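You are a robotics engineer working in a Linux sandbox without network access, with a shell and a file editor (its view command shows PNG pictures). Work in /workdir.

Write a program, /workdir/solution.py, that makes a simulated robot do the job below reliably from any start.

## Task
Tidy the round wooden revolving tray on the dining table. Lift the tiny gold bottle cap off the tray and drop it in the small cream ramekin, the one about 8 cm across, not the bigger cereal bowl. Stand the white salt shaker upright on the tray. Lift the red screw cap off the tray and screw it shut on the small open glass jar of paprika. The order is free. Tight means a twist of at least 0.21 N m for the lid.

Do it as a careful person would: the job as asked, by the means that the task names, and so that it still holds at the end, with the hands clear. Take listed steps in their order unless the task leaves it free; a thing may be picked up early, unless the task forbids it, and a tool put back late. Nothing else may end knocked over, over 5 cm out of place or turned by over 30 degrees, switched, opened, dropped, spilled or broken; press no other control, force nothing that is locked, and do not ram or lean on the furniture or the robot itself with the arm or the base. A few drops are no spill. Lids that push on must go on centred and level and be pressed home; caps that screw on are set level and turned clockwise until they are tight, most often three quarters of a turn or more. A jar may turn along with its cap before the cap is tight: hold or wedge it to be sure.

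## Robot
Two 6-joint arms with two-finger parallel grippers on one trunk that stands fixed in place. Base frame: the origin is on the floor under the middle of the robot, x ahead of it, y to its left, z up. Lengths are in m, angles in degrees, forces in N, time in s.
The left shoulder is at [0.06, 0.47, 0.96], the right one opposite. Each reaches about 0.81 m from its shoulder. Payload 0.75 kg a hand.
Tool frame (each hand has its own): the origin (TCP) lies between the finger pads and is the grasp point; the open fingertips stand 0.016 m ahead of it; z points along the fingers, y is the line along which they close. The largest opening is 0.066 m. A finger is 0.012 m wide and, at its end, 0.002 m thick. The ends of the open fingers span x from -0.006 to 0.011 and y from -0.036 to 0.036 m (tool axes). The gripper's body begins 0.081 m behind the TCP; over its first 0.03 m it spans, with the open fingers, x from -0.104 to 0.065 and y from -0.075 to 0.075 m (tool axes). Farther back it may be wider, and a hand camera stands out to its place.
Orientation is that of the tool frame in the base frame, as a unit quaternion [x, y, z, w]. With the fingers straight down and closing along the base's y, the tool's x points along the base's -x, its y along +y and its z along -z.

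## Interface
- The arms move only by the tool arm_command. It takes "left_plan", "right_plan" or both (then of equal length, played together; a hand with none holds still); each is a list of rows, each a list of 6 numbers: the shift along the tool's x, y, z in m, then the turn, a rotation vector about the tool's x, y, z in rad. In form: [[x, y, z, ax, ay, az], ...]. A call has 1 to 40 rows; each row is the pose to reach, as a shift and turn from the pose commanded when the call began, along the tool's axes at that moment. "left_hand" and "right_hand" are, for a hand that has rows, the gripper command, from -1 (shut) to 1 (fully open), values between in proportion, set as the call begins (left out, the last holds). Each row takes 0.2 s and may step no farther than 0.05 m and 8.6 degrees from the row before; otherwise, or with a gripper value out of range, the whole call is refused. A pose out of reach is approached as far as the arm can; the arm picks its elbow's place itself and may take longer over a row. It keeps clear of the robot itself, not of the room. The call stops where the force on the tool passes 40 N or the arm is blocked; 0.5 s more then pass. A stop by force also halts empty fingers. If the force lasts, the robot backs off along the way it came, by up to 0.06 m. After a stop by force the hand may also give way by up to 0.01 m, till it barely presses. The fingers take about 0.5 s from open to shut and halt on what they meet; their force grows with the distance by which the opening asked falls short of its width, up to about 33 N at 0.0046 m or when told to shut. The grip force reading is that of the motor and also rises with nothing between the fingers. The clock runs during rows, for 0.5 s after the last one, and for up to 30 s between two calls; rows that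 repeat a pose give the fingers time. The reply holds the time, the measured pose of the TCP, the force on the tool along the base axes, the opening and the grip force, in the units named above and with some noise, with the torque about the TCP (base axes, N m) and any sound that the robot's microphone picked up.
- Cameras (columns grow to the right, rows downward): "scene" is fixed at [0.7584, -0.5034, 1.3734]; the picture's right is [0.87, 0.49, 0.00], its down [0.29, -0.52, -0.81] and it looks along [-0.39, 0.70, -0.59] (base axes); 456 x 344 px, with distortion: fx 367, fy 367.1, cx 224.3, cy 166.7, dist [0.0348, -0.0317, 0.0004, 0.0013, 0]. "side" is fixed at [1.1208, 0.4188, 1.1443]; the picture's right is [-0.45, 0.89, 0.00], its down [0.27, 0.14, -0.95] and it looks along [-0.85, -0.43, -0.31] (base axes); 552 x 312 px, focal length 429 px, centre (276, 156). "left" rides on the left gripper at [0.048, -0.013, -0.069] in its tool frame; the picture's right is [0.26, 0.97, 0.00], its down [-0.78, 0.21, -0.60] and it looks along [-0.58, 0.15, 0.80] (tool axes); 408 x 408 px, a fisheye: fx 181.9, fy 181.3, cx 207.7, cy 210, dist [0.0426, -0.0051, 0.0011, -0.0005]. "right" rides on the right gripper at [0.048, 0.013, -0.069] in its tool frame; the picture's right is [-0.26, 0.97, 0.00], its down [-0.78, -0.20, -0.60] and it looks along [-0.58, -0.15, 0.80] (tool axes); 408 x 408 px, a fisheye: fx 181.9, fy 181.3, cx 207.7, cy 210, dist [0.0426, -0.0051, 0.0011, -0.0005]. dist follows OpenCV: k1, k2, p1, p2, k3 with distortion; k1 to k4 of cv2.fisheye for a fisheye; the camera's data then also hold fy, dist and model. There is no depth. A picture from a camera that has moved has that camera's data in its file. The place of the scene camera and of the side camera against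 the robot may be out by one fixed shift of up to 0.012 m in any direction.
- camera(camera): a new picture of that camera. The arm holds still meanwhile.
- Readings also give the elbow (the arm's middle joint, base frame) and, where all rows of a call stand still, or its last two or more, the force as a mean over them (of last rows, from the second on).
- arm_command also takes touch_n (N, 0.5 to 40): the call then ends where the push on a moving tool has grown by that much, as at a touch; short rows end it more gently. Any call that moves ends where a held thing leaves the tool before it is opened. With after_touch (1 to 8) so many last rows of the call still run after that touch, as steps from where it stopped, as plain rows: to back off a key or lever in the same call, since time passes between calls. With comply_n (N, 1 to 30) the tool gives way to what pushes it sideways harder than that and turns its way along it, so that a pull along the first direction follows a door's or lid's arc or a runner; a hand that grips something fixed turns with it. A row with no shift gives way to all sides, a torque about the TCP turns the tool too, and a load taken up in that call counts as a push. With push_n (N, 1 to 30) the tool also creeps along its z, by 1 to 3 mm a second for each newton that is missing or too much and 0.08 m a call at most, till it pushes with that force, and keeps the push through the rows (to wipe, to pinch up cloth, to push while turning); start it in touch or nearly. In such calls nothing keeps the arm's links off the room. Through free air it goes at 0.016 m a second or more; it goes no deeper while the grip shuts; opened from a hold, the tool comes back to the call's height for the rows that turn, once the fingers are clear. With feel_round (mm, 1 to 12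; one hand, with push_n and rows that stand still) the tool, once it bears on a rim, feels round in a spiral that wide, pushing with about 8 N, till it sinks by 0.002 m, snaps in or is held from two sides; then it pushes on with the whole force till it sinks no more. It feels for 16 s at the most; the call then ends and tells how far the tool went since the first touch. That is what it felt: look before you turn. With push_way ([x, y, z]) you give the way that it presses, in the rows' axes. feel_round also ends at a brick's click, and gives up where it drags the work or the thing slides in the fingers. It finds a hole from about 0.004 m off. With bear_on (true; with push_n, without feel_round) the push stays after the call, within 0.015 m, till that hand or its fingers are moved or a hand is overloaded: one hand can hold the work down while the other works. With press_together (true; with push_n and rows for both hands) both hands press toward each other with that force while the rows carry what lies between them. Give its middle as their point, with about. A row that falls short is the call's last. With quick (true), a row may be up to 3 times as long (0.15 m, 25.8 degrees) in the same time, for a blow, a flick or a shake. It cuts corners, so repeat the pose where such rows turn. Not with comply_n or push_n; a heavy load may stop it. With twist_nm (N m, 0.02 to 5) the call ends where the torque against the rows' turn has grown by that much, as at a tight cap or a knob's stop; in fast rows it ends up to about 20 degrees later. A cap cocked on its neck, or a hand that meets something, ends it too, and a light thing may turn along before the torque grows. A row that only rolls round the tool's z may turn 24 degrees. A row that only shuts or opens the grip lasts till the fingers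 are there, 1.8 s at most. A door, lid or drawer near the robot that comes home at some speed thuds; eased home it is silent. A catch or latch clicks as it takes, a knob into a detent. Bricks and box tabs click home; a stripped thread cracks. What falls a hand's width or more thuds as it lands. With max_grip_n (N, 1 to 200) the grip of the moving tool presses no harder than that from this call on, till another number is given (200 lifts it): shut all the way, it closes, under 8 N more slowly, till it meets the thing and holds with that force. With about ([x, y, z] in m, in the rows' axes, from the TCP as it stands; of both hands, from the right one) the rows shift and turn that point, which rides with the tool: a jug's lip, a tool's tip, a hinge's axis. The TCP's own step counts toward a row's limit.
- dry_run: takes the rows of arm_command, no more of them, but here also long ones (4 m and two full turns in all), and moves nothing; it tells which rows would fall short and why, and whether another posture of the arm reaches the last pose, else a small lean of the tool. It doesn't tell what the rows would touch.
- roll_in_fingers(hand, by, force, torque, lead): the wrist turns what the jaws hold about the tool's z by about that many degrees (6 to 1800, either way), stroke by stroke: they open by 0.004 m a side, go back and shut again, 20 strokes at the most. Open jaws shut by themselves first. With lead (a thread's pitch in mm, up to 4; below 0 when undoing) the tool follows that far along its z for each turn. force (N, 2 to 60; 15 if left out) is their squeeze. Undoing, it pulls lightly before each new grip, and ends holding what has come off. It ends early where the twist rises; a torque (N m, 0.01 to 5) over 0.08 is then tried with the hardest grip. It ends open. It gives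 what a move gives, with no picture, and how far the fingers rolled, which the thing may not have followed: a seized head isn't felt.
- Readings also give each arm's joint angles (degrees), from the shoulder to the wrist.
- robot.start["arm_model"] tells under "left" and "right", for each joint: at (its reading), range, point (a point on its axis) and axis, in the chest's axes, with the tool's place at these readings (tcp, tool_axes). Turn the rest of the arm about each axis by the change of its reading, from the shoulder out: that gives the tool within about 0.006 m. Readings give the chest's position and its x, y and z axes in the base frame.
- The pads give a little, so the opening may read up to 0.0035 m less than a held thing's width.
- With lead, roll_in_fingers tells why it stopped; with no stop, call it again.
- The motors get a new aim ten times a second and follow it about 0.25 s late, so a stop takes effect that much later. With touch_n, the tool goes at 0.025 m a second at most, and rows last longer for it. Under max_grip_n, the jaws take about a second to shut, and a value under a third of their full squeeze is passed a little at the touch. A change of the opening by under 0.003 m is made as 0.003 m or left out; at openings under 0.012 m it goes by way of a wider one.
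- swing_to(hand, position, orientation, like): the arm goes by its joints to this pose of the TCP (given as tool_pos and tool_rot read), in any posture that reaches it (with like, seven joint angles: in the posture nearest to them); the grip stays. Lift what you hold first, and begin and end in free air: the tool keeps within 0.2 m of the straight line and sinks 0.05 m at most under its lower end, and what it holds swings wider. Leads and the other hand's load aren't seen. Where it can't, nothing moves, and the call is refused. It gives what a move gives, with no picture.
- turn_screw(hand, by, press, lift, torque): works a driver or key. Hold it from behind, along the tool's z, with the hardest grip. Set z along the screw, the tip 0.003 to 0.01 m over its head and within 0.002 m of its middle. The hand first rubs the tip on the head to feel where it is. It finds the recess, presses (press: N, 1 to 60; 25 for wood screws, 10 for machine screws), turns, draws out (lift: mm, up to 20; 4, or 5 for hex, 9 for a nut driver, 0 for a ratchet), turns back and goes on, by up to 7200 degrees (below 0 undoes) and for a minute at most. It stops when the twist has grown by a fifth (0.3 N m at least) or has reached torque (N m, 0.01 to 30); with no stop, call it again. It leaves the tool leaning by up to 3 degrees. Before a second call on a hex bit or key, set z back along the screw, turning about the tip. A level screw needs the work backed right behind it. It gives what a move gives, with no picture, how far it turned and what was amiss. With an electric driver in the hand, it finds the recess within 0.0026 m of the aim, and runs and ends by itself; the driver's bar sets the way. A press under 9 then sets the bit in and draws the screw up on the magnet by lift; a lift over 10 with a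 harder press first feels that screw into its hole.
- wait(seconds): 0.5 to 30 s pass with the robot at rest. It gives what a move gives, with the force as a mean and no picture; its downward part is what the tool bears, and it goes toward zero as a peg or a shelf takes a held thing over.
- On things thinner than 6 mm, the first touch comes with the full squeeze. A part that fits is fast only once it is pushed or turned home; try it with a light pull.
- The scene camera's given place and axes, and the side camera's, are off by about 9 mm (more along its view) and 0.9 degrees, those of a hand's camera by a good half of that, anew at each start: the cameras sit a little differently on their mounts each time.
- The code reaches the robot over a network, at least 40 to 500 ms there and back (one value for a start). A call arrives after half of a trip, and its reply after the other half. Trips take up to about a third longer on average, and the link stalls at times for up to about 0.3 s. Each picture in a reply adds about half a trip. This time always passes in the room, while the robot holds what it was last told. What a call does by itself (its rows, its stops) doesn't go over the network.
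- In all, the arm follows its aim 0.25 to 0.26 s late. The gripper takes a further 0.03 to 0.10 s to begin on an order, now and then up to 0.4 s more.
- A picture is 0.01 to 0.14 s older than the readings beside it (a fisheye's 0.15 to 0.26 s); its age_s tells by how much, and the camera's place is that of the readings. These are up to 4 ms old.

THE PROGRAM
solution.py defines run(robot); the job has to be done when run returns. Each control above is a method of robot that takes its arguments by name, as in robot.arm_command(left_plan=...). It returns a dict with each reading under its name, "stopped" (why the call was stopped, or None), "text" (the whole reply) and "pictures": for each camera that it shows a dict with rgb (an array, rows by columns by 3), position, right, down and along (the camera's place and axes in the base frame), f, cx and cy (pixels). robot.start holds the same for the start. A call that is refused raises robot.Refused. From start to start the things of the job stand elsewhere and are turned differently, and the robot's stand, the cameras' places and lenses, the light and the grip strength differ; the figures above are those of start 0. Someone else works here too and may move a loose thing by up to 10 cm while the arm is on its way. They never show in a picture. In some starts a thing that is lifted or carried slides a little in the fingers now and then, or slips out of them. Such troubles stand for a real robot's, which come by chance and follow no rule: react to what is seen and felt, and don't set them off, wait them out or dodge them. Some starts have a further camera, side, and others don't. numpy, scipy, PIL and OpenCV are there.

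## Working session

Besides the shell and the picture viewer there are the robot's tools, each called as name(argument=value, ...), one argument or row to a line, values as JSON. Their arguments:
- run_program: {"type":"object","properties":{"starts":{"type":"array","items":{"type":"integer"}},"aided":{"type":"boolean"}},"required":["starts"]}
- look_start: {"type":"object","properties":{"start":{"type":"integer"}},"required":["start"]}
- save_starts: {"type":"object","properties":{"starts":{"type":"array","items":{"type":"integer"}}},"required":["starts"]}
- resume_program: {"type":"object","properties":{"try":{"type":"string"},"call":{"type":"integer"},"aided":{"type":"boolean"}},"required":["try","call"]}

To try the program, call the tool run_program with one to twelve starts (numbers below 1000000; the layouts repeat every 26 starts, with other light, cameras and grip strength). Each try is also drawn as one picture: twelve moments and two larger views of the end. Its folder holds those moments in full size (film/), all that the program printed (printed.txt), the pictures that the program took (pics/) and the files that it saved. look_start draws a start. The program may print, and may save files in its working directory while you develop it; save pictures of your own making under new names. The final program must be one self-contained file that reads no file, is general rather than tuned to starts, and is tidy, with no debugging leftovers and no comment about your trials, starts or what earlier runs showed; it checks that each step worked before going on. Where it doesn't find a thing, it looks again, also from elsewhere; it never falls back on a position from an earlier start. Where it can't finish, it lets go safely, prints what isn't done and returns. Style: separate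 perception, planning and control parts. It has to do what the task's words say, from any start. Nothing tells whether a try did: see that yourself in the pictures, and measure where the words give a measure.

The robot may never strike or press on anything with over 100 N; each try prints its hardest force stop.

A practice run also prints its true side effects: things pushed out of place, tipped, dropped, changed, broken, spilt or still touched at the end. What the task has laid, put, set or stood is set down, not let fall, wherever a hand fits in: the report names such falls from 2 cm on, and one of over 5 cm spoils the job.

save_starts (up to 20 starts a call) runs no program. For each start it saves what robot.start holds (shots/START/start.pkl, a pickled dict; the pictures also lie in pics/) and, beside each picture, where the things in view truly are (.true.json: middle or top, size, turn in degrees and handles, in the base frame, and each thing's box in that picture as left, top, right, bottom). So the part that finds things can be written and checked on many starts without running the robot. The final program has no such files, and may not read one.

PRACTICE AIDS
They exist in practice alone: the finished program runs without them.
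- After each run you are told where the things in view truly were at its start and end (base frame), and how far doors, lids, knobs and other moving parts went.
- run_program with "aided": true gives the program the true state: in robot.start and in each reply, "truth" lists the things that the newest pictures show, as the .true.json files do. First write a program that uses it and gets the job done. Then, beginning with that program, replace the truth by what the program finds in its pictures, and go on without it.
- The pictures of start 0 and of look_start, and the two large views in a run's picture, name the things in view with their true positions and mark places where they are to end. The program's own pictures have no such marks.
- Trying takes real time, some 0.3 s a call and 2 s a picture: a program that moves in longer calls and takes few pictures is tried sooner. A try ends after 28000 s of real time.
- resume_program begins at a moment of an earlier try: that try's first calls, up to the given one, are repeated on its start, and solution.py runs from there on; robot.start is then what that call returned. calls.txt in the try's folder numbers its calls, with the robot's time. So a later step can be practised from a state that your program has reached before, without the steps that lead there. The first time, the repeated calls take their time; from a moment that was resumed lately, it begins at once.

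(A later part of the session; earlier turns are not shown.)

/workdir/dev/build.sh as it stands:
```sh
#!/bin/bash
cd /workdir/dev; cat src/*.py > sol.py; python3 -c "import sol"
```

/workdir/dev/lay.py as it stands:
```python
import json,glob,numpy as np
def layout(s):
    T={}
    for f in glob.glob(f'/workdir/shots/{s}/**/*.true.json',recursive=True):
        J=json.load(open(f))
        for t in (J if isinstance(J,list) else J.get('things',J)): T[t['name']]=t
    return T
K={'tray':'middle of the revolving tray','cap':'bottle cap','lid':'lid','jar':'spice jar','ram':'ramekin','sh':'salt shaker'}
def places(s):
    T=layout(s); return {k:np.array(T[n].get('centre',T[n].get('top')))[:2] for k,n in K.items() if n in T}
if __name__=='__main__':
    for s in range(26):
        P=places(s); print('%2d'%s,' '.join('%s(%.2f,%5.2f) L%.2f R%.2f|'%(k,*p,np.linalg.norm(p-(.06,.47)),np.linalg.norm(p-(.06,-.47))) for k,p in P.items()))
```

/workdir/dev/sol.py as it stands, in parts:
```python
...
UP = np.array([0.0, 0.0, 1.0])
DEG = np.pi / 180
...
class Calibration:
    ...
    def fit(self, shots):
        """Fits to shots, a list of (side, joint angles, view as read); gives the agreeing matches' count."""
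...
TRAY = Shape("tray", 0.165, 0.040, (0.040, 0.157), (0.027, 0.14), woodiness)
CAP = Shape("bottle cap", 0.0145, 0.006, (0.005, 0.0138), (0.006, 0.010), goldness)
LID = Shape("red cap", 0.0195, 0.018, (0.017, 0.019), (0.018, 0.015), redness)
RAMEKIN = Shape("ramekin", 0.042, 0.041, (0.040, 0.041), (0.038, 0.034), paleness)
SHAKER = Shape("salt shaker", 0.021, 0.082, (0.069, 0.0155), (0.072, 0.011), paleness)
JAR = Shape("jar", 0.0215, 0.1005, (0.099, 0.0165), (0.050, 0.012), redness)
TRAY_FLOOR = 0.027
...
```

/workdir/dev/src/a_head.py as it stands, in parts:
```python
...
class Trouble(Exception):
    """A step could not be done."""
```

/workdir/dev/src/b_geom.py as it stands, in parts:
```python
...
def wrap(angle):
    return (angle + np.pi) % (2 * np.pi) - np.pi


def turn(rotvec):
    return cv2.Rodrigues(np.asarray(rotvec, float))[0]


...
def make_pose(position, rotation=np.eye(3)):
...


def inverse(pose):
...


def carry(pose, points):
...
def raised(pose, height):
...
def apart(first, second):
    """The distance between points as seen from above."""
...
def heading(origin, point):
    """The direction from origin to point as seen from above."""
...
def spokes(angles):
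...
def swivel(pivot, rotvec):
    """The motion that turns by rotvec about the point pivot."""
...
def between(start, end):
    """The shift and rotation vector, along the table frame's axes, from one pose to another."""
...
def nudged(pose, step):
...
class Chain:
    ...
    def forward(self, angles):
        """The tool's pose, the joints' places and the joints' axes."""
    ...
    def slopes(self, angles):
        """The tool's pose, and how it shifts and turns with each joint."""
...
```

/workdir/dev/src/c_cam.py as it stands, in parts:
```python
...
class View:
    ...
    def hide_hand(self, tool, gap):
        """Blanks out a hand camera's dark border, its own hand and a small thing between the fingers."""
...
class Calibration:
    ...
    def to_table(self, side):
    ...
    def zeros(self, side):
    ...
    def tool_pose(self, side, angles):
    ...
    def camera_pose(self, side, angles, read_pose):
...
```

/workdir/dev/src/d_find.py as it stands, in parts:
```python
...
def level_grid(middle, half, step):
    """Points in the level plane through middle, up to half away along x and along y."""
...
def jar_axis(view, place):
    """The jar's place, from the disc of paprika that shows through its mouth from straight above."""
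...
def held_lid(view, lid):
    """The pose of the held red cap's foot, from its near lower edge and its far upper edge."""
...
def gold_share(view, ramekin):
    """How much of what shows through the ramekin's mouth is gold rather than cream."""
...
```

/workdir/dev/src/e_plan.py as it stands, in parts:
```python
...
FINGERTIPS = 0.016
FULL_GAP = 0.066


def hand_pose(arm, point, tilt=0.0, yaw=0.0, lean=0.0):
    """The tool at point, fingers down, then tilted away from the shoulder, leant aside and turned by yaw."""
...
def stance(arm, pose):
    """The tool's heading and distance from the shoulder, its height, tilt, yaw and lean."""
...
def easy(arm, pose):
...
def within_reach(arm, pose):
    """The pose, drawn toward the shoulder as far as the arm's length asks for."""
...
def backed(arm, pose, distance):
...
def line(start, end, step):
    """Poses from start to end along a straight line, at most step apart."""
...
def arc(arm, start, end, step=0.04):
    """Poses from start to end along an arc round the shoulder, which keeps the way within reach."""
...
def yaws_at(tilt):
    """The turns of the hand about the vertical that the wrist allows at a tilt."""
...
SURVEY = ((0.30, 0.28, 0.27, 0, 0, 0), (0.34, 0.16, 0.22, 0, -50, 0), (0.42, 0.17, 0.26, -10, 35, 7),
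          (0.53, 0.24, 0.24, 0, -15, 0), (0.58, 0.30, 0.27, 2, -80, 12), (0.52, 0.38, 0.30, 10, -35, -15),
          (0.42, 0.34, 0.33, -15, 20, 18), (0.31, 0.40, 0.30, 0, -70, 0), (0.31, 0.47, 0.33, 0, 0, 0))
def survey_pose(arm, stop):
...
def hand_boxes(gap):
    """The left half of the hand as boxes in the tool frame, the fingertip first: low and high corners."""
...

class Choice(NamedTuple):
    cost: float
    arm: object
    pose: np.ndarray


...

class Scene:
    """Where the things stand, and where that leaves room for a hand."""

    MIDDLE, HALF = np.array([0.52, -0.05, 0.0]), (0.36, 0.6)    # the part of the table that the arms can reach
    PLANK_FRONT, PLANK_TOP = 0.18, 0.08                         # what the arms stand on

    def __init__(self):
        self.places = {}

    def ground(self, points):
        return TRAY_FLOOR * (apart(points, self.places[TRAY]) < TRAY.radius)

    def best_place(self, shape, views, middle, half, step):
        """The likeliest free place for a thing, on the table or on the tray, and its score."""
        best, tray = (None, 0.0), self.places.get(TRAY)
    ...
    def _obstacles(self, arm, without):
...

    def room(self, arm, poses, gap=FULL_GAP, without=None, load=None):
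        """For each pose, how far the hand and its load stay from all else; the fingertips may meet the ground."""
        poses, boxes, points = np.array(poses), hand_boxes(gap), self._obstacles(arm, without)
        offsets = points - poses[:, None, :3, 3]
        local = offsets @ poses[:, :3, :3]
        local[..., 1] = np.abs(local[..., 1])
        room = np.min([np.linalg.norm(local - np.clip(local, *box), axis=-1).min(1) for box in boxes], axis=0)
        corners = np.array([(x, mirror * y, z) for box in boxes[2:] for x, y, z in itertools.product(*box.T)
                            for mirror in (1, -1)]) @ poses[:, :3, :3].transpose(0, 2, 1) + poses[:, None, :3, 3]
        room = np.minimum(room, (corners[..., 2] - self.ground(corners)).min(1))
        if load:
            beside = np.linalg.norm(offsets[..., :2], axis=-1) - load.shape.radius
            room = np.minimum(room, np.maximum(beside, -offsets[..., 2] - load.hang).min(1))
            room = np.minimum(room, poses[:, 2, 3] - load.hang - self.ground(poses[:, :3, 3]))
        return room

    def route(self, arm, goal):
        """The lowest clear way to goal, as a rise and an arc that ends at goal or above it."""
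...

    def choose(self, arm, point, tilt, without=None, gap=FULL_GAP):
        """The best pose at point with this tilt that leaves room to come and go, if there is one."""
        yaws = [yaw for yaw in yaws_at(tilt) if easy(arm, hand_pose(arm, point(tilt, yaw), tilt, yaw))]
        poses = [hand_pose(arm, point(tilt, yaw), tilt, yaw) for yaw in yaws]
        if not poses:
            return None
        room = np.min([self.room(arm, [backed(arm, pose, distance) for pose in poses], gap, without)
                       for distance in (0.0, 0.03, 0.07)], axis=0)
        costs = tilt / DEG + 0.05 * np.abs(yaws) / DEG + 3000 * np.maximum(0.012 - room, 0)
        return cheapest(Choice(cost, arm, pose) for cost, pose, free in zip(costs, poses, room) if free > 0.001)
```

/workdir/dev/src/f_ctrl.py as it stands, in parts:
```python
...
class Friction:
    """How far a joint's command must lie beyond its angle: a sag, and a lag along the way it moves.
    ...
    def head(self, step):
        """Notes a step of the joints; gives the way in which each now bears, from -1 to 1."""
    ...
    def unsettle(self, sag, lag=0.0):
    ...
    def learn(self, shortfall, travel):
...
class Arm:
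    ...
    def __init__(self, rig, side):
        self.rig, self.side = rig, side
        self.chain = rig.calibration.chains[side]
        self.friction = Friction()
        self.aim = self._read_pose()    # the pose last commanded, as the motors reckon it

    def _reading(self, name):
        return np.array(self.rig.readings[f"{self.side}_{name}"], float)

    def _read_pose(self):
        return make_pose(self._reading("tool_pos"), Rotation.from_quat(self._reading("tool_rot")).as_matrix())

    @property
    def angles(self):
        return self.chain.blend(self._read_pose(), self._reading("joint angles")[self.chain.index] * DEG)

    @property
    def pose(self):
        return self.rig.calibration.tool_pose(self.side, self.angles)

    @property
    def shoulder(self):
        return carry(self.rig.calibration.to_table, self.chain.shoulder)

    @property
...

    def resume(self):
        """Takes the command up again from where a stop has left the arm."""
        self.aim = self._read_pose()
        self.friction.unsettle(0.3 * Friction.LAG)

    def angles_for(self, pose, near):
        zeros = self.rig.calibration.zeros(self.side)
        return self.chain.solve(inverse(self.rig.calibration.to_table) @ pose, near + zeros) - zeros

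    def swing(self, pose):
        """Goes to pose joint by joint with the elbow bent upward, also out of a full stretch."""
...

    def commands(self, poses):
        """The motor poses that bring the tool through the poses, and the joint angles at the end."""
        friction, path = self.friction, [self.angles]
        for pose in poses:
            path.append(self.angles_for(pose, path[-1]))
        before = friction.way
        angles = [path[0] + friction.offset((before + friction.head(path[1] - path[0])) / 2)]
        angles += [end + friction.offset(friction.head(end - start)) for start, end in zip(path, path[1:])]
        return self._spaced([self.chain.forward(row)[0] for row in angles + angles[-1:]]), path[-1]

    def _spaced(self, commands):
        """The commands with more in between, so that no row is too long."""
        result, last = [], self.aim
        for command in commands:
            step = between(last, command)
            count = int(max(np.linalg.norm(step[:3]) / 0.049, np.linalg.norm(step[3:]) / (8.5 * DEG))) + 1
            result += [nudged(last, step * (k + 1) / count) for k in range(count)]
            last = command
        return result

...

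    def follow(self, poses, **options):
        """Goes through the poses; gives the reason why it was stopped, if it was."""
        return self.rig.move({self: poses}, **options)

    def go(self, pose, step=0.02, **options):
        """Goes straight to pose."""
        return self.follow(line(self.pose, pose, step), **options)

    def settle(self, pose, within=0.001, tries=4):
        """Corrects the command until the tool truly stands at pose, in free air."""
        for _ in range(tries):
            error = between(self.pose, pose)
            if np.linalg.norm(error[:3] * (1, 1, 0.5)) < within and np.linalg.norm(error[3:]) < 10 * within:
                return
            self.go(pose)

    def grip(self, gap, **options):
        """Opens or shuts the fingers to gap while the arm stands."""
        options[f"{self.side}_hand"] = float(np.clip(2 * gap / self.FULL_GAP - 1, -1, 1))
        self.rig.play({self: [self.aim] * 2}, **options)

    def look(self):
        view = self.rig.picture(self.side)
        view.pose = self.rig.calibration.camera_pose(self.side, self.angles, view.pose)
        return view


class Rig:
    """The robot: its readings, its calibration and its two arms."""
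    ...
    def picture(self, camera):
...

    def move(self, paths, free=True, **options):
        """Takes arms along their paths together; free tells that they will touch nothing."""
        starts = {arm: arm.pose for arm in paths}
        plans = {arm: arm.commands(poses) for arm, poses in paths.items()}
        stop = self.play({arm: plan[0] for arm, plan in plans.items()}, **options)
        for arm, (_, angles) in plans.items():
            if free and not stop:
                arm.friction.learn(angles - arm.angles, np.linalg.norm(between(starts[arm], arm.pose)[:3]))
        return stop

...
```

```bash
cd /workdir; python3 - <<'E'
s=open('dev/src/e_plan.py').read()
i=s.index('class Choice(NamedTuple)'); j=s.index('class Scene:')
s=s[:i]+'''def hand_points(pose, gap):
    """Points all over the hand."""
    points = [list(itertools.product(*np.linspace(low, high, 4).T)) for low, high in hand_boxes(gap)]
    return carry(pose, np.vstack([np.vstack(points) * (1, mirror, 1) for mirror in (1, -1)]))


# Where each thing is gripped: at what height above its foot, and how far ahead of the TCP.
BITES = {CAP: (0.003, 0.013), LID: (0.008, 0.008), CAPPED_JAR: (0.097, 0.008), SHAKER: (0.058, 0.002)}


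def grip_pose(arm, shape, place, tilt, yaw):
    height, ahead = BITES[shape]
    return hand_pose(arm, place + height * UP, tilt, yaw) @ make_pose(-ahead * UP)


def swept(pose, axis, angle):
    """Poses that take the tool clockwise by angle round the upright through the point axis."""
    return [swivel(axis, -part * UP) @ pose for part in np.linspace(0, angle, int(abs(angle) / (8 * DEG)) + 2)[1:]]


class Load(NamedTuple):
    """A thing in the hand."""

    shape: Shape
    origin: np.ndarray   # where it stood
    tilt: float          # the hand's tilt at which it is upright
    hang: float          # how far its foot then lies below the TCP
    foot: np.ndarray     # its foot's pose in the tool frame


class Choice(NamedTuple):
    """A pose for an arm, with what else the plan has settled."""

    cost: float
    arm: object
    pose: np.ndarray
    detail: object = None


def cheapest(choices):
    return min((choice for choice in choices if choice), key=lambda choice: choice.cost, default=None)


def tilts_to(most):
    return np.arange(0, most + 1, 3) * DEG


def tight_spot(room):
    """The cost of having little room, in the measure of degrees of tilt."""
    return np.where(room > 0.001, 3000 * np.maximum(0.012 - room, 0), np.inf)


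'''+s[j:]
i=s.index('    def choose(self')
s=s[:i]+'''    def grip(self, arm, shape, place, tilt, gap=FULL_GAP):
        """The best pose with this tilt for taking or leaving a thing at place, if there is one."""
        poses = {yaw: grip_pose(arm, shape, place, tilt, yaw) for yaw in yaws_at(tilt)}
        poses = {yaw: pose for yaw, pose in poses.items() if easy(arm, pose)}
        if not poses:
            return None
        room = np.min([self.room(arm, [backed(arm, pose, distance) for pose in poses.values()], gap, shape)
                       for distance in (0.0, 0.03, 0.07)], axis=0)
        costs = (tilt + 0.05 * np.abs(list(poses))) / DEG + tight_spot(room)
        return cheapest(Choice(cost, arm, pose) for cost, pose in zip(costs, poses.values()) if np.isfinite(cost))

    def transfer(self, arm, shape, place, goals, most_tilt):
        """The best grip from which a thing can be left upright at one of goals; earlier goals are better."""
        choices = []
        for tilt in tilts_to(most_tilt):
            if choices and tilt / DEG > cheapest(choices).cost:
                break
            take = self.grip(arm, shape, place, tilt)
            for rank, goal in enumerate(goals if take else ()):
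                leave = self.grip(arm, shape, goal, tilt)
                if leave:
                    choices.append(take._replace(cost=take.cost + leave.cost - tilt / DEG + 6 * rank, detail=goal))
        return cheapest(choices)

    def drop(self, arm):
        """The best pose for letting the bottle cap go in the ramekin's mouth."""
        choices = []
        for tilt, height in itertools.product(tilts_to(75)[::2], np.arange(0.025, 0.08, 0.008)):
            if not choices or tilt / DEG + 800 * height < cheapest(choices).cost:
                choice = self.grip(arm, CAP, self.places[RAMEKIN] + height * UP, tilt, gap=2 * CAP.radius + 0.01)
                choices += [choice._replace(cost=choice.cost + 800 * height)] if choice else []
        return cheapest(choices)

    def overlook(self, arm, place, seat):
        """A pose much like seat, but with the hand's camera straight above the jar at place."""
        towards = hand_pose(arm, place)[:3, :3]
        rotations = [seat[:3, :3]] + [towards @ turn([0, -tilt, 0]) @ turn(roll * DEG * UP)
                                      for tilt in tilts_to(45) for roll in range(-120, 121, 30)]
        choices = []
        for rotation in rotations:
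            pose = make_pose(place + (JAR.height + 0.105) * UP - rotation @ arm.eye, rotation)
            if easy(arm, pose) and -0.1 < -rotation[2, 0] < 0.22 and self.room(arm, [pose], arm.gap)[0] > 0.008:
                choices.append(Choice(np.linalg.norm(between(seat, pose)[3:]), arm, pose))
        return cheapest(choices)

    def screw_stroke(self, arm, place):
        """The grip on the capped jar from which the hand can sweep clockwise, and by what angle."""
        for tilt in tilts_to(39):
            poses = [grip_pose(arm, CAPPED_JAR, place, tilt, yaw) for yaw in yaws_at(tilt)]
            room = self.room(arm, poses, 2 * LID.radius + 0.016, CAPPED_JAR)
            usable = [easy(arm, pose) and free > 0.003 for pose, free in zip(poses, room)]
            runs = [list(run) for good, run in itertools.groupby(range(len(poses)), usable.__getitem__) if good]
            run = max(runs, key=len, default=[])
            if len(run) > 6:
                return Choice(tilt / DEG, arm, poses[run[-1]], (len(run) - 1) * 10 * DEG)
        return None

    def meeting(self, arm, holder):
        """Where over the tray one hand, holding the jar by its cap, meets the other, which takes its body.

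        The pose is the start of a clockwise stroke; the detail is the holder's pose.
        """
        tray, tilt, choices = self.places[TRAY], arm.load.tilt, []
        spots = [spot for spot in level_grid(tray, (0.12, 0.12), 0.02).reshape(-1, 3) if apart(spot, tray) < 0.125]
        for spot, height in itertools.product(spots, (0.07, 0.08, 0.09)):
            hold = hand_pose(holder, spot + (height + 0.037) * UP, 85 * DEG)
            if easy(holder, hold) and easy(arm, grip_pose(arm, CAPPED_JAR, spot + (height + 0.05) * UP, tilt, 0)):
                room = self.room(holder, [backed(holder, hold, distance) for distance in (0, 0.03, 0.07)]).min()
                cost = 100 * apart(spot, arm.load.origin) + 100 * apart(spot, tray) + 300 * height + tight_spot(room - 0.003)
                choices.append(Choice(cost, holder, hold, spot + height * UP))
        for choice in sorted((choice for choice in choices if np.isfinite(choice.cost)), key=lambda choice: choice.cost):
            poses = [grip_pose(arm, CAPPED_JAR, choice.detail, tilt, yaw) for yaw in yaws_at(tilt)]
            room = self.room(arm, poses, 2 * LID.radius + 0.016, others=hand_points(choice.pose, FULL_GAP)[:, :])
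            room = np.minimum(room, 0.02) * [easy(arm, pose) for pose in poses] - 1e-4 * np.abs(yaws_at(tilt))
            strokes = np.lib.stride_tricks.sliding_window_view(room, round(self.TIGHTENING_STROKE / (10 * DEG)) + 1)
            if strokes.min(1).max() > 0.005:
                return Choice(choice.cost, arm, poses[strokes.min(1).argmax() + strokes.shape[1] - 1], choice.pose)
        return None

    def tray_stroke(self, arm, angle):
        """The poses in which the shut fingertips, pressed on the tray, take it round anticlockwise by angle."""
        tray = self.places[TRAY] + TRAY_FLOOR * UP
        riders = [place for shape, place in self.places.items() if shape is not TRAY and place[2] > 0]
        for tilt, first in itertools.product(tilts_to(33), np.arange(0, 360, 10) * DEG):
            tips = tray + 0.09 * spokes(first + np.linspace(0, angle, int(abs(angle) / (8 * DEG)) + 2))
            poses = [hand_pose(arm, tip, tilt) @ make_pose(-FINGERTIPS * UP) for tip in tips]
            if all(easy(arm, pose) for pose in poses) and all(apart(tips[0], place) > 0.05 for place in riders):
                return Choice(tilt / DEG, arm, poses[0], poses[1:])
        return None


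'''
s=s.replace('''    PLANK_FRONT, PLANK_TOP = 0.18, 0.08                         # what the arms stand on
''','''    PLANK_FRONT, PLANK_TOP = 0.18, 0.08                         # what the arms stand on
    TIGHTENING_STROKE = 60 * DEG
''')
s=s.replace("def room(self, arm, poses, gap=FULL_GAP, without=None, load=None):","def room(self, arm, poses, gap=FULL_GAP, without=None, load=None, others=None):")
s=s.replace("        poses, boxes, points = np.array(poses), hand_boxes(gap), self._obstacles(arm, without)\n","        poses, boxes = np.array(poses), hand_boxes(gap)\n        points = self._obstacles(arm, without) if others is None else others\n")
s=s.replace("hand_points(choice.pose, FULL_GAP)[:, :]","hand_points(choice.pose, FULL_GAP)")
open('dev/src/e_plan.py','w').write(s)

s=open('dev/src/f_ctrl.py').read()
s=s.replace('''    FULL_GAP = 0.066
    ROW_SHIFT, ROW_TURN = 0.04, 8 * DEG
''','''    STIFFNESS = np.array([40.0, 170.0, 150.0, 10.0, 35.0, 10.0])    # of the joints, in N m a radian
''').replace("self.FULL_GAP","FULL_GAP")
s=s.replace('''        self.aim = self._read_pose()    # the pose last commanded, as the motors reckon it
''','''        self.aim = self._read_pose()    # the pose last commanded, as the motors reckon it
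        self.eye = None                 # the camera's place in the tool frame
        self.load = None
''')
s=s.replace("carry(self.rig.calibration.to_table, self.chain.shoulder)","carry(self.rig.calibration.to_table(self.side), self.chain.shoulder)")
s=s.replace("inverse(self.rig.calibration.to_table) @ pose","inverse(self.rig.calibration.to_table(self.side)) @ pose")
s=s.replace('''    @property
    def force(self):
        return self._reading("force")

''','')
i=s.index('    def resume(self)'); j=s.index('    def angles_for')
s=s[:i]+'''    def resume(self, commands, stop):
        """Works out the command at which a stop has left the arm: on the stopped row's line, or where it stands."""
        row, stands = re.search(r"row (\\d+)", stop), self._read_pose()
        if row and "row's line" in stop:
            start, end = ([self.aim] + commands)[int(row[1]) - 1:][:2]
            step, scale = between(start, end), np.repeat([1.0, 0.01], 3)
            share = (scale * step) @ between(start, stands) / max((scale * step) @ step, 1e-12)
            stands = nudged(start, np.clip(share, 0, 1) * step)
        self.aim = stands
        self.friction.unsettle(0.3 * Friction.LAG)

'''+s[j:]
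i=s.index('    def commands(self'); j=s.index('    def _spaced')
s=s[:i]+'''    def commands(self, poses, press):
        """The motor poses that bring the tool through the poses, pressing down with a force; the last joint angles."""
        friction, path = self.friction, [self.angles]
        for pose in poses:
            path.append(self.angles_for(pose, path[-1]))
        before = friction.way
        offsets = [friction.offset((before + friction.head(path[1] - path[0])) / 2)]
        offsets += [friction.offset(friction.head(end - start)) for start, end in zip(path, path[1:])]
        rows = [self.chain.forward(angles + offset - press * self.chain.slopes(angles)[1][2] / self.STIFFNESS)[0]
                for angles, offset in zip(path, offsets)]
        return self._spaced(rows + rows[-1:]), path[-1]

'''+s[j:]
i=s.index('    def follow(self'); j=s.index('    def settle')
s=s[:i]+'''    def follow(self, poses, **options):
        """Goes through the poses in free air."""
        self.rig.move({self: poses}, **options)

    def go(self, pose, step=0.02, **options):
        """Goes straight to pose in free air."""
        self.follow(line(self.pose, pose, step), **options)

    def work(self, poses, press=0.0, **options):
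        """Goes through the poses in touch with something; tells whether a touch or twist asked for has stopped it."""
        stop = self.rig.play({self: self.commands(poses, press)[0]}, **options)
        if stop and "as was asked" not in stop:
            raise Trouble(f"the {self.side} arm was stopped ({stop})")
        return bool(stop)

    def lower_to_touch(self, pose, depth):
        """Goes down gently through pose and on by depth at most; tells whether it met something."""
        return self.work([raised(pose, -depth)], touch_n=6)

'''+s[j:]
s=s.replace('''        self.rig.play({self: [self.aim] * 2}, **options)

''','''        self.rig.play({self: [self.aim] * 2}, **options)

    def holds(self, shape):
        """Whether the shut fingers stand as far apart as the thing is wide."""
        return 1.3 * shape.radius < self.gap < 2 * shape.radius + 0.004

''')
s=s.replace('''        view.pose = self.rig.calibration.camera_pose(self.side, self.angles, view.pose)
        return view
''','''        self.place_view(view, self.angles, self.gap)
        return view

    def place_view(self, view, angles, gap):
        """Puts a picture taken at these joint angles where its camera truly was."""
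        tool = self.rig.calibration.tool_pose(self.side, angles)
        view.pose = self.rig.calibration.camera_pose(self.side, angles, view.pose)
        view.hide_hand(tool, gap)
        self.eye = carry(inverse(tool), view.eye)
''')
i=s.index('    def move(self')
s=s[:i]+'''    def move(self, paths, **options):
        """Takes arms along their paths together, through free air."""
        starts = {arm: arm.pose for arm in paths}
        plans = {arm: arm.commands(poses, 0.0) for arm, poses in paths.items()}
        stop = self.play({arm: plan[0] for arm, plan in plans.items()}, **options)
        if stop:
            raise Trouble(f"a move was stopped ({stop})")
        for arm, (_, angles) in plans.items():
            arm.friction.learn(angles - arm.angles, np.linalg.norm(between(starts[arm], arm.pose)[:3]))

    def play(self, commands, **options):
        """Plays lists of motor poses, one for each arm that is to move; gives the reason for a stop."""
        count = max(map(len, commands.values()))
        commands = {arm: poses + poses[-1:] * (count - len(poses)) for arm, poses in commands.items()}
        for first in range(0, count, self.CHUNK):
            parts = {arm: poses[first:first + self.CHUNK] for arm, poses in commands.items()}
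            plans = {f"{arm.side}_plan": arm.rows(part) for arm, part in parts.items()}
            reply = self.robot.arm_command(**plans, **options)
            self.readings.update(reply)
            stop = reply["stopped"] or next((key for key in reply if "out of reach" in key), None)
            for arm, part in parts.items():
                if stop:
                    arm.resume(part, stop)
                else:
                    arm.aim = part[-1]
            if stop:
                return stop
        return None


'''
open('dev/src/f_ctrl.py','w').write(s)
E
cat > dev/src/g_job.py <<'E'
# ======================================================================================
# The job
# ======================================================================================

class Handler:
    """Finding, taking and leaving things, each with its check."""

    def __init__(self, robot):
        self.rig, self.scene = Rig(robot), Scene()
        self.arms = list(self.rig.arms.values())
        self.tray_turn = 0.0

    # ---- moving ----

    def other(self, arm):
        return next(other for other in self.arms if other is not arm)

    def travel(self, arm, goal):
        """Takes the hand to goal, over whatever stands in the way."""
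        top, over = self.scene.route(arm, goal)
        if top[2, 3] > arm.pose[2, 3] + 0.003:
            arm.go(top)
        arm.follow(arc(arm, top, over, 0.025 if arm.load else 0.04))
        if over[2, 3] > goal[2, 3] + 0.003:
            arm.go(goal)
        if arm.load and not arm.holds(arm.load.shape):
            raise Trouble(f"the {arm.load.shape.name} slipped out of the fingers")

    def park(self, arm):
        home = survey_pose(arm, SURVEY[-1])
        if np.linalg.norm(between(arm.pose, home)[:3]) > 0.05:
            self.travel(arm, home)

    # ---- looking ----

    def survey_shots(self):
        """Moves both hands over the table; gives their pictures with the joint angles, as read."""
        shots = []
        for stop in SURVEY:
            self.rig.move({arm: arc(arm, arm.pose, survey_pose(arm, stop)) for arm in self.arms})
            shots += [(arm.side, arm.angles, self.rig.picture(arm.side)) for arm in self.arms]
        return shots

    def placed(self, shots):
        for side, angles, view in shots:
            self.rig.arms[side].place_view(view, angles, self.rig.arms[side].gap)
        return [view for _, _, view in shots]

    def note(self, shape, views):
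        """Notes where on the whole table many pictures show a thing; tells whether they do."""
        place, score = self.scene.best_place(shape, views, Scene.MIDDLE, Scene.HALF, 0.002)
        if score > 0.45 * shape.convincing:
            self.scene.places[shape] = place
        return score > 0.45 * shape.convincing

    def survey(self):
        """Calibrates the arms and cameras, and notes where everything stands."""
        for arm in self.arms:
            if arm.angles[2] < 30 * DEG:
                arm.swing(survey_pose(arm, SURVEY[0]))
        shots = self.survey_shots()
        if self.rig.calibration.fit(shots) < 300:
            raise Trouble("the hand cameras show too little to calibrate by")
        views = self.placed(shots)
        if not self.note(TRAY, views):
            raise Trouble("the tray is not to be seen")
        for shape in (LID, RAMEKIN, SHAKER, JAR, CAP):
            self.note(shape, views)

    def spot(self, shape, view, reach=0.125):
        """Notes where one picture shows a thing, near where it was last seen; gives that place or None."""
        place, score = self.scene.best_place(shape, [view], self.scene.places[shape], (reach, reach), 0.001)
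        if score < shape.convincing:
            return None
        self.scene.places[shape] = place
        return place

    def look_round(self, shape, arm):
        """Looks for a thing from several sides above where it was last seen; tells whether it is there."""
        for yaw in (0, 70, -70):
            self.travel(arm, within_reach(arm, hand_pose(arm, self.scene.places[shape] + 0.2 * UP, 0, yaw * DEG)))
            if self.spot(shape, arm.look(), 0.16) is not None:
                return True
        return False

    def search(self, shape, arm=None):
        """Finds a thing that is not where it was, first near by, then all over the table."""
        if arm and self.look_round(shape, arm):
            return
        for arm in self.arms:
            self.park(arm)
        if not self.note(shape, self.placed(self.survey_shots())):
            raise Trouble(f"the {shape.name} is not to be seen")

    def whereabouts(self, shape):
        if shape not in self.scene.places:
            self.search(shape)
        return self.scene.places[shape]

    # ---- taking and leaving ----

    def approach(self, shape, plan):
        """Brings an open hand close to a thing, looking anew on the way; gives the choice that plan makes for it."""
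        close, distance = max(0.03, shape.height - BITES[shape][0] + 0.03), 0.09
        for _ in range(10):
            expected = self.whereabouts(shape)
            choice = plan(expected)
            if self.turn_nearer(expected, choice):
                distance = 0.09
                continue
            if not choice:
                raise Trouble(f"no hand gets at the {shape.name}")
            self.park(self.other(choice.arm))
            self.travel(choice.arm, backed(choice.arm, choice.pose, distance))
            place = self.spot(shape, choice.arm.look())
            if place is None:
                self.search(shape, choice.arm)
            elif distance == close and np.linalg.norm(place - expected) < 0.006:
                return choice._replace(pose=make_pose(place - expected) @ choice.pose)
            distance = close if place is not None and apart(place, expected) < 0.02 else 0.09
        raise Trouble(f"the {shape.name} is not found twice in one place")

    def take_hold(self, arm, shape, tilt):
        """Shuts the fingers on a thing that lies between them."""
        arm.grip(0)
        if not arm.holds(shape):
            raise Trouble(f"the fingers missed the {shape.name}")
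        place, tool = self.scene.places.pop(shape), arm.pose
        arm.load = Load(shape, place, tilt, tool[2, 3] - place[2], inverse(tool) @ make_pose(place))

    def pick(self, shape, plan):
        """Grips a thing; for a flat one the fingertips first feel for what it lies on."""
        choice = self.approach(shape, plan)
        arm, pose, flat = choice.arm, choice.pose, shape.height < 0.02
        arm.settle(raised(pose, 0.012 * flat), 0.0015)
        if flat and not arm.lower_to_touch(pose, 0.014):
            raise Trouble(f"the fingertips met nothing beside the {shape.name}")
        tips = carry(arm.pose, [(x, 0, FINGERTIPS) for x in (-0.006, 0.006)])
        error = flat * (tips[:, 2].min() - self.scene.places[shape][2])
        self.take_hold(arm, shape, stance(arm, pose)[3])
        self.rig.calibration.height_errors[arm.side] += error
        arm.load = arm.load._replace(hang=arm.load.hang - error, foot=inverse(arm.pose) @ make_pose(arm.load.origin))
        return choice

    def withdraw(self, arm):
        """Opens the hand and draws it back along its fingers."""
        arm.grip(FULL_GAP)
        arm.load = None
        arm.go(backed(arm, arm.pose, 0.06))

    def set_down(self, arm, place):
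        """Stands the held thing at place by touch, and lets go of it."""
        load = arm.load
        choice = self.scene.grip(arm, load.shape, place, load.tilt)
        if not choice:
            raise Trouble(f"there is no room to set the {load.shape.name} down")
        pose = raised(choice.pose, place[2] + load.hang - choice.pose[2, 3])
        self.travel(arm, raised(pose, 0.03))
        arm.go(raised(pose, 0.018))
        if not (arm.lower_to_touch(pose, 0.008) or arm.lower_to_touch(pose, 0.02)):
            raise Trouble(f"the {load.shape.name} met nothing to stand on")
        self.scene.places[load.shape] = place
        self.withdraw(arm)

    def let_go(self):
        """Frees both hands safely: what one still holds goes back to where it came from."""
        for arm in sorted(self.arms, key=lambda arm: arm.load is not None):
            if arm.load and arm.holds(arm.load.shape):
                self.set_down(arm, arm.load.origin)
            elif arm.load or arm.gap < FULL_GAP - 0.005:
                if arm.load:
                    self.scene.places[arm.load.shape] = arm.pose[:3, 3] * (1, 1, 0)
                self.withdraw(arm)

    # ---- the revolving tray ----

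    def turn_tray(self, angle):
        """Takes the tray round anticlockwise with a light press of the shut fingertips."""
        choice = cheapest(self.scene.tray_stroke(arm, angle) for arm in self.arms)
        if not choice:
            raise Trouble("no hand can turn the tray")
        arm, tray = choice.arm, self.scene.places[TRAY]
        self.park(self.other(arm))
        self.travel(arm, raised(choice.pose, 0.04))
        arm.grip(0.004)
        arm.go(raised(choice.pose, 0.012))
        if not arm.lower_to_touch(choice.pose, 0.014):
            raise Trouble("the fingertips did not meet the tray")
        poses = [raised(pose, arm.pose[2, 3] - choice.pose[2, 3]) for pose in choice.detail]
        arm.work([arm.pose], press=4)
        arm.work(poses, press=4)
        arm.go(raised(arm.pose, 0.04))
        arm.grip(FULL_GAP)
        self.tray_turn += angle
        for shape, place in self.scene.places.items():
            if place[2] > 0:
                self.scene.places[shape] = carry(swivel(tray, angle * UP), place)

    def turn_nearer(self, place, choice):
        """Turns the tray if a thing on it is hard to get at and can be brought nearer; tells whether it did."""
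        tray = self.scene.places[TRAY]
        if place[2] == 0 or apart(place, tray) < 0.02 or (choice and choice.cost < 36):
            return False
        shoulder = min((arm.shoulder for arm in self.arms), key=lambda shoulder: apart(shoulder, tray))
        angle = wrap(heading(tray, shoulder) - heading(tray, place))
        if abs(angle) < 25 * DEG:
            return False
        self.turn_tray(np.clip(angle, -90 * DEG, 90 * DEG))
        return True

    def turn_tray_back(self):
        while abs(wrap(self.tray_turn)) > 5 * DEG:
            self.turn_tray(np.clip(-wrap(self.tray_turn), -90 * DEG, 90 * DEG))


class Job(Handler):
    """The three steps of the job."""

    # Where to aim, relative to the jar's mouth as seen, each time the red cap has landed on the rim.
    PECKS = np.vstack([np.zeros((2, 3)), 0.0013 * spokes(np.array([0, 180, 60, 240, 120, 300]) * DEG),
                       0.0024 * spokes(np.array([30, 210, 90, 270, 150, 330]) * DEG)])
    TIGHT = 0.33    # N m, read at the wrist

    def __init__(self, robot):
        super().__init__(robot)
        self.jar_home = None

    # ---- the red cap ----

    def close_jar(self):
        if CAPPED_JAR not in self.scene.places:
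            self.seat_lid()
        arm = self.screw_down()
        self.tighten(arm)
        self.set_down(arm, self.jar_home)
        if not self.confirm(CAPPED_JAR, arm, self.jar_home, 0.03):
            raise Trouble("the jar does not stand in its place")

    def seat_lid(self):
        """Fetches the red cap and sets it level over the jar's neck."""
        jar = self.whereabouts(JAR)
        arm = self.pick(LID, lambda place: cheapest(
            self.scene.transfer(arm, LID, place, [jar + JAR.height * UP], 39) for arm in self.arms)).arm
        for offset in self.PECKS:
            jar, seat = self.aim_at_mouth(arm)
            seat = make_pose(offset) @ seat
            self.travel(arm, raised(seat, 0.016))
            for height in (0.011, 0.007, 0.004):
                arm.go(raised(seat, height))
                if apart(arm.pose[:3, 3], seat[:3, 3]) < 0.0003 and height < 0.01:
                    break
            arm.lower_to_touch(seat, 0.017)
            if arm.pose[2, 3] < seat[2, 3] - 0.0065:
                del self.scene.places[JAR]
                self.scene.places[CAPPED_JAR] = jar
                self.withdraw(arm)
                return
            arm.go(raised(seat, 0.02))
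        raise Trouble("the red cap does not go over the jar's neck")

    def aim_at_mouth(self, arm):
        """Measures the jar and the held red cap in one picture; gives the jar's place and the pose with rim on rim."""
        for _ in range(6):
            expected = self.scene.places[JAR]
            seat = self.scene.grip(arm, LID, expected + JAR.height * UP, arm.load.tilt)
            overlook = seat and self.scene.overlook(arm, expected, seat.pose)
            if not overlook:
                raise Trouble("the hand with the red cap does not get at the jar")
            self.travel(arm, overlook.pose)
            arm.settle(overlook.pose, 0.002, tries=1)
            view = arm.look()
            if self.spot(JAR, view) is None:
                self.search(JAR, arm)
                continue
            jar = jar_axis(view, self.scene.places[JAR])
            if jar is None or apart(jar, view.eye) > 0.004:
                continue
            lid = held_lid(view, arm.pose @ arm.load.foot)
            if lid is None:
                raise Trouble("the red cap has shifted in the fingers")
            self.scene.places[JAR] = jar
            foot = carry(inverse(arm.pose), lid[:3, 3])
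            return jar, make_pose(jar + JAR.height * UP - carry(seat.pose, foot)) @ seat.pose
        raise Trouble("the jar's mouth is not seen clearly")

    def screw_down(self):
        """Turns the red cap down its thread, pressing the jar on the table; gives the arm, which still holds it."""
        choice = self.approach(CAPPED_JAR, lambda place: cheapest(
            self.scene.screw_stroke(arm, place) for arm in self.arms))
        arm, pose, sweep = choice.arm, choice.pose, choice.detail
        jar = self.scene.places[CAPPED_JAR]
        if self.jar_home is None:
            self.jar_home = jar
        for stroke in range(int(np.ceil(400 * DEG / sweep))):
            if stroke:
                arm.grip(2 * LID.radius + 0.016)
                arm.follow(swept(pose, jar, sweep)[::-1] + [pose])
            arm.settle(pose, 0.001)
            arm.grip(0)
            if not arm.holds(CAPPED_JAR):
                raise Trouble("the fingers missed the red cap on the jar")
            arm.work([arm.pose], press=10)
            arm.work(swept(arm.pose, jar, sweep), press=10)
            arm.work([arm.pose])
        self.take_hold(arm, CAPPED_JAR, stance(arm, pose)[3])
        return arm

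    def tighten(self, arm):
        """Brings the jar to the other hand, which holds it against the turn, and tightens the red cap."""
        holder = self.other(arm)
        meeting = self.scene.meeting(arm, holder)
        if not meeting:
            raise Trouble("the hands cannot meet at the jar")
        start, hold = meeting.pose, meeting.detail
        self.travel(holder, backed(holder, hold, 0.09))
        self.travel(arm, start)
        arm.settle(start, 0.002)
        axis = carry(arm.pose, BITES[CAPPED_JAR][1] * UP)
        hold = make_pose(arm.pose[:3, 3] - start[:3, 3]) @ hold
        holder.settle(backed(holder, hold, 0.05), 0.003, tries=2)
        holder.go(hold)
        holder.settle(hold, 0.002, tries=2)
        holder.grip(0)
        if not holder.holds(JAR):
            raise Trouble("the jar did not come along with its cap")
        for stroke in range(9):
            if stroke:
                arm.grip(2 * LID.radius + 0.016)
                arm.follow(line(arm.pose, start, 0.02))
                arm.grip(0)
            for pose in swept(arm.pose, axis, Scene.TIGHTENING_STROKE):
                arm.work([pose])
                if arm.twist > self.TIGHT:
                    arm.work([arm.pose])
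                    self.withdraw(holder)
                    self.park(holder)
                    return
        raise Trouble("the red cap does not get tight")

    def confirm(self, shape, arm, place, within):
        """Whether a thing that the hand has just left is seen standing at place."""
        seen = self.spot(shape, arm.look()) is not None or self.look_round(shape, arm)
        return seen and apart(self.scene.places[shape], place) < within

    # ---- the bottle cap ----

    def drop_cap(self):
        self.whereabouts(RAMEKIN)
        drops = {arm: self.scene.drop(arm) for arm in self.arms}
        arm = self.pick(CAP, lambda place: cheapest(
            self.scene.grip(arm, CAP, place, tilt) for arm in self.arms if drops[arm] for tilt in tilts_to(42))).arm
        for _ in range(5):
            expected, choice = self.scene.places[RAMEKIN], self.scene.drop(arm)
            if not choice:
                raise Trouble("the hand with the bottle cap does not get at the ramekin")
            self.travel(arm, backed(arm, raised(choice.pose, 0.03), 0.03))
            place = self.spot(RAMEKIN, arm.look())
            if place is None:
                self.search(RAMEKIN, arm)
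            elif apart(place, expected) < 0.012:
                break
        else:
            raise Trouble("the ramekin is not found twice in one place")
        pose = make_pose(place - expected) @ choice.pose
        arm.go(raised(pose, 0.012))
        arm.go(pose)
        arm.grip(2 * CAP.radius + 0.01)
        arm.load = None
        arm.go(raised(pose, 0.03))
        self.withdraw(arm)
        if gold_share(arm.look(), place) < 0.01:
            self.scene.places[CAP] = place
            raise Trouble("the bottle cap is not in the ramekin")
        self.turn_tray_back()

    # ---- the salt shaker ----

    def stand_shaker(self):
        middle = self.scene.places[TRAY] + TRAY_FLOOR * UP
        choice = self.pick(SHAKER, lambda place: cheapest(self.scene.transfer(
            arm, SHAKER, place, [middle + offset * spokes(heading(middle, arm.shoulder)) for offset in (0, 0.025, 0.045)],
            72) for arm in self.arms))
        self.set_down(choice.arm, choice.detail)
        if not self.confirm(SHAKER, choice.arm, middle, 0.07):
            raise Trouble("the salt shaker does not stand on the tray")


def run(robot):
    job = Job(robot)
    steps = ((job.close_jar, "the red cap is not screwed shut on the jar"),
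             (job.drop_cap, "the bottle cap is not in the ramekin"),
             (job.stand_shaker, "the salt shaker does not stand on the tray"))
    job.survey()
    for step, undone in steps:
        for _ in range(3):
            try:
                step()
                break
            except Trouble as trouble:
                print("Trouble:", trouble)
                job.let_go()
        else:
            print(f"Not done: {undone}.")
    for arm in job.arms:
        job.park(arm)
E
dev/build.sh
cat > dev/plantest.py <<'E'
import sys,time; sys.path.insert(0,'/workdir/dev')
from ds import *
from lay import places
class Fake: pass
def job_for(s):
    r=Fake(); r.start=pickle.load(open(f'/workdir/shots/{s}/start.pkl','rb')); j=Job(r); P=places(s)
    for k,sh,z in (('tray',TRAY,0),('cap',CAP,TRAY_FLOOR),('lid',LID,TRAY_FLOOR),('jar',JAR,0),('ram',RAMEKIN,0),('sh',SHAKER,0)): j.scene.places[sh]=np.r_[P[k],z]
    for a in j.arms: a.eye=np.array([0.048,-0.013 if a.side=='left' else 0.013,-0.069])
    return j
def d(c):
    if not c: return 'NONE'
    s=stance(c.arm,c.pose); return '%s t%2.0f y%4.0f c%2.0f'%(c.arm.side[0],s[3]/DEG,s[4]/DEG,c.cost)
if __name__=='__main__':
  for s in range(26):
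    t=time.time(); j=job_for(s); S=j.scene; jar=S.places[JAR]; o=[]
    c=cheapest(S.transfer(a,LID,S.places[LID],[jar+JAR.height*UP],39) for a in j.arms); o.append('lid '+d(c)); del S.places[LID]
    a=c.arm; seat=S.grip(a,LID,jar+JAR.height*UP,stance(a,c.pose)[3]); o.append('seat '+d(seat)); ov=S.overlook(a,jar,seat.pose); o.append('ov %s'%(ov and round(ov.cost/DEG)))
    del S.places[JAR]; S.places[CAPPED_JAR]=jar
    c=cheapest(S.screw_stroke(a,jar) for a in j.arms); o.append('scr '+d(c)+' sw%.0f'%(c.detail/DEG)); a=c.arm
    del S.places[CAPPED_JAR]; a.load=Load(CAPPED_JAR,jar,c.cost*DEG,0.105,None); m=S.meeting(a,j.other(a)); o.append('meet '+d(m)+(' z%.0f r%.0f'%(m.pose[2,3]*1000-105,1000*apart(m.pose[:3,3],S.places[TRAY])) if m else '')); S.places[CAPPED_JAR]=jar; a.load=None
    dr={a:S.drop(a) for a in j.arms}; c=cheapest(S.grip(a,CAP,S.places[CAP],t) for a in j.arms if dr[a] for t in tilts_to(42)); o.append('cap '+d(c)); x=dr[c.arm] if c else cheapest(dr.values()); o.append('drop '+d(x)+' z%.0f'%(1000*carry(x.pose,0.013*UP)[2])); del S.places[CAP]
    mid=S.places[TRAY]+TRAY_FLOOR*UP
    c=cheapest(S.transfer(a,SHAKER,S.places[SHAKER],[mid+off*spokes(heading(mid,a.shoulder)) for off in (0,.025,.045)],72) for a in j.arms); o.append('sh '+d(c)+' o%.0f'%(1000*apart(c.detail,mid)))
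    print('%2d'%s,'|'.join(o),'%.0fs'%(time.time()-t))
E
python3 dev/plantest.py
```

```text
 0 lid l t 6 y  -0 c 7|seat l t 6 y  -0 c 7|ov 0|scr l t 0 y 150 c 0 sw300|meet NONE|cap l t39 y  20 c48|drop l t 0 y  -0 c33 z44|sh r t45 y  40 c69 o25 1s
 1 lid r t 6 y   0 c 7|seat r t 6 y  -0 c 7|ov 61|scr l t 0 y 150 c 0 sw300|meet NONE|cap r t 0 y  -0 c 0|drop r t66 y   0 c118 z68|sh r t 0 y  -0 c 0 o0 1s
 2 lid l t 0 y  -0 c 1|seat l t 0 y  -0 c 1|ov 0|scr l t 0 y 150 c 0 sw300|meet l t 0 y 120 c56 z70 r45|cap l t 0 y  -0 c 0|drop l t 0 y  -0 c33 z44|sh r t39 y  -0 c51 o45 1s
 3 lid r t 0 y  -0 c 1|seat r t 0 y  -0 c 1|ov 0|scr r t 0 y 150 c 0 sw300|meet r t 0 y 100 c42 z70 r117|cap r t 0 y  -0 c 0|drop r t36 y  -0 c75 z52|sh r t 0 y  -0 c 0 o0 1s
 4 lid l t 0 y  -0 c 1|seat l t 0 y  -0 c 1|ov 0|scr l t 0 y 150 c 0 sw300|meet l t 0 y 130 c48 z80 r122|cap l t24 y  70 c37|drop l t 0 y  -0 c33 z44|sh r t39 y  -0 c51 o45 1s
 5 lid l t 9 y   0 c10|seat l t 9 y  -0 c10|ov 0|scr l t 0 y 150 c 0 sw300|meet NONE|cap l t33 y  -0 c33|drop l t 0 y  -0 c33 z44|sh r t36 y  40 c50 o45 1s
 6 lid r t18 y  10 c20|seat r t18 y  -0 c19|ov 90|scr r t21 y  30 c21 sw60|meet r t21 y 100 c45 z69 r120|cap r t 0 y  -0 c 0|drop r t24 y  -0 c63 z52|sh r t 0 y  -0 c 0 o0 1s
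 7 lid l t 0 y  -0 c 1|seat l t 0 y  -0 c 1|ov 0|scr l t 0 y 150 c 0 sw300|meet l t 0 y 120 c46 z70 r28|cap l t 9 y   0 c 9|drop l t 0 y  -0 c33 z44|sh r t39 y  -0 c51 o45 1s
 8 lid l t 0 y  -0 c 1|seat l t 0 y  -0 c 1|ov 0|scr l t 0 y 150 c 0 sw300|meet l t 0 y -50 c53 z80 r102|cap l t18 y  40 c20|drop l t 0 y  -0 c33 z44|sh r t39 y  -0 c51 o45 1s
 9 lid l t 0 y  -0 c 1|seat l t 0 y  -0 c 1|ov 0|scr l t 0 y 150 c 0 sw300|meet l t 0 y 120 c43 z70 r45|cap l t 3 y  -0 c 3|drop l t 0 y  -0 c33 z44|sh r t39 y  -0 c51 o45 1s
10 lid l t 0 y  -0 c 1|seat l t 0 y  -0 c 1|ov 0|scr l t 0 y 150 c 0 sw300|meet l t 0 y -50 c40 z70 r0|cap l t 0 y  -0 c 0|drop l t 0 y -20 c34 z44|sh l t48 y  -0 c48 o0 1s
11 lid l t 0 y  -0 c 1|seat l t 0 y  -0 c 1|ov 0|scr l t 0 y 150 c 0 sw300|meet l t 0 y -50 c53 z80 r102|cap l t 0 y  -0 c 0|drop l t 0 y  -0 c33 z44|sh r t66 y  -0 c78 o45 1s
12 lid l t 0 y  -0 c 1|seat l t 0 y  -0 c 1|ov 0|scr l t 0 y 150 c 0 sw300|meet l t 0 y 120 c50 z70 r45|cap l t24 y  -0 c24|drop l t 0 y  -0 c33 z44|sh l t51 y -10 c52 o0 1s
13 lid r t21 y  10 c23|seat r t21 y   0 c22|ov 90|scr l t 0 y 150 c 0 sw300|meet NONE|cap r t 0 y  -0 c 0|drop r t36 y  -0 c75 z52|sh r t 0 y  -0 c 0 o0 1s
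14 lid l t 9 y  10 c11|seat l t 9 y  -0 c10|ov 0|scr l t 0 y 150 c 0 sw300|meet NONE|cap l t18 y  -0 c18|drop l t 0 y  -0 c33 z44|sh r t36 y  -0 c48 o45 1s
15 lid l t 0 y  -0 c 1|seat l t 0 y  -0 c 1|ov 0|scr l t 0 y 150 c 0 sw300|meet l t 0 y 120 c43 z70 r0|cap l t 0 y  -0 c 0|drop l t 0 y  -0 c33 z44|sh l t39 y  -0 c39 o0 1s
16 lid r t 0 y  -0 c 1|seat r t 0 y  -0 c 1|ov 6|scr l t 0 y 150 c 0 sw300|meet NONE|cap r t 0 y  -0 c 0|drop r t12 y  10 c50 z44|sh r t 0 y  -0 c 0 o0 1s
17 lid l t 9 y   0 c10|seat l t 9 y  -0 c10|ov 0|scr l t 0 y 150 c 0 sw300|meet NONE|cap NONE|drop l t 0 y  -0 c33 z44|sh r t45 y  50 c54 o25 1s
18 lid l t 6 y  -0 c 7|seat l t 6 y  -0 c 7|ov 0|scr l t 0 y 150 c 0 sw300|meet NONE|cap l t24 y  -0 c24|drop l t 0 y  -0 c33 z44|sh r t36 y  -0 c48 o45 1s
19 lid r t18 y  -0 c19|seat r t18 y   0 c19|ov 90|scr l t 0 y 150 c 0 sw300|meet NONE|cap r t 0 y  -0 c 0|drop r t60 y  10 c134 z68|sh r t 0 y  40 c 2 o0 1s
20 lid l t 0 y  -0 c 1|seat l t 0 y  -0 c 1|ov 0|scr l t 0 y 150 c 0 sw300|meet l t 0 y 120 c52 z70 r0|cap l t 6 y   0 c 6|drop l t 0 y  -0 c33 z44|sh r t42 y  -0 c54 o45 1s
21 lid l t 0 y  -0 c 1|seat l t 0 y  -0 c 1|ov 0|scr l t 0 y 150 c 0 sw300|meet l t 0 y -40 c47 z80 r120|cap l t 0 y  -0 c 0|drop l t 0 y  -0 c33 z44|sh l t33 y  -0 c33 o0 1s
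22 lid l t 0 y  -0 c 1|seat l t 0 y  -0 c 1|ov 0|scr l t 0 y 150 c 0 sw300|meet l t 0 y 120 c46 z70 r0|cap l t12 y  -0 c12|drop l t 0 y  20 c34 z44|sh r t42 y  -0 c54 o45 1s
23 lid l t 0 y  -0 c 1|seat l t 0 y  -0 c 1|ov 0|scr l t 0 y 150 c 0 sw300|meet l t 0 y 120 c52 z70 r0|cap l t 0 y 110 c 8|drop l t 0 y  -0 c33 z44|sh r t42 y  -0 c54 o45 1s
24 lid l t 0 y  -0 c 1|seat l t 0 y  -0 c 1|ov 0|scr l t 0 y 150 c 0 sw300|meet l t 0 y 120 c41 z70 r0|cap l t 9 y  -0 c 9|drop l t 0 y  -0 c33 z44|sh r t45 y   0 c57 o45 1s
25 lid l t 0 y  -0 c 1|seat l t 0 y  -0 c 1|ov 0|scr l t 0 y 150 c 0 sw300|meet l t 0 y 120 c44 z70 r28|cap l t 0 y  -0 c 0|drop l t 0 y  -0 c33 z44|sh r t39 y  -0 c51 o45 1s
```

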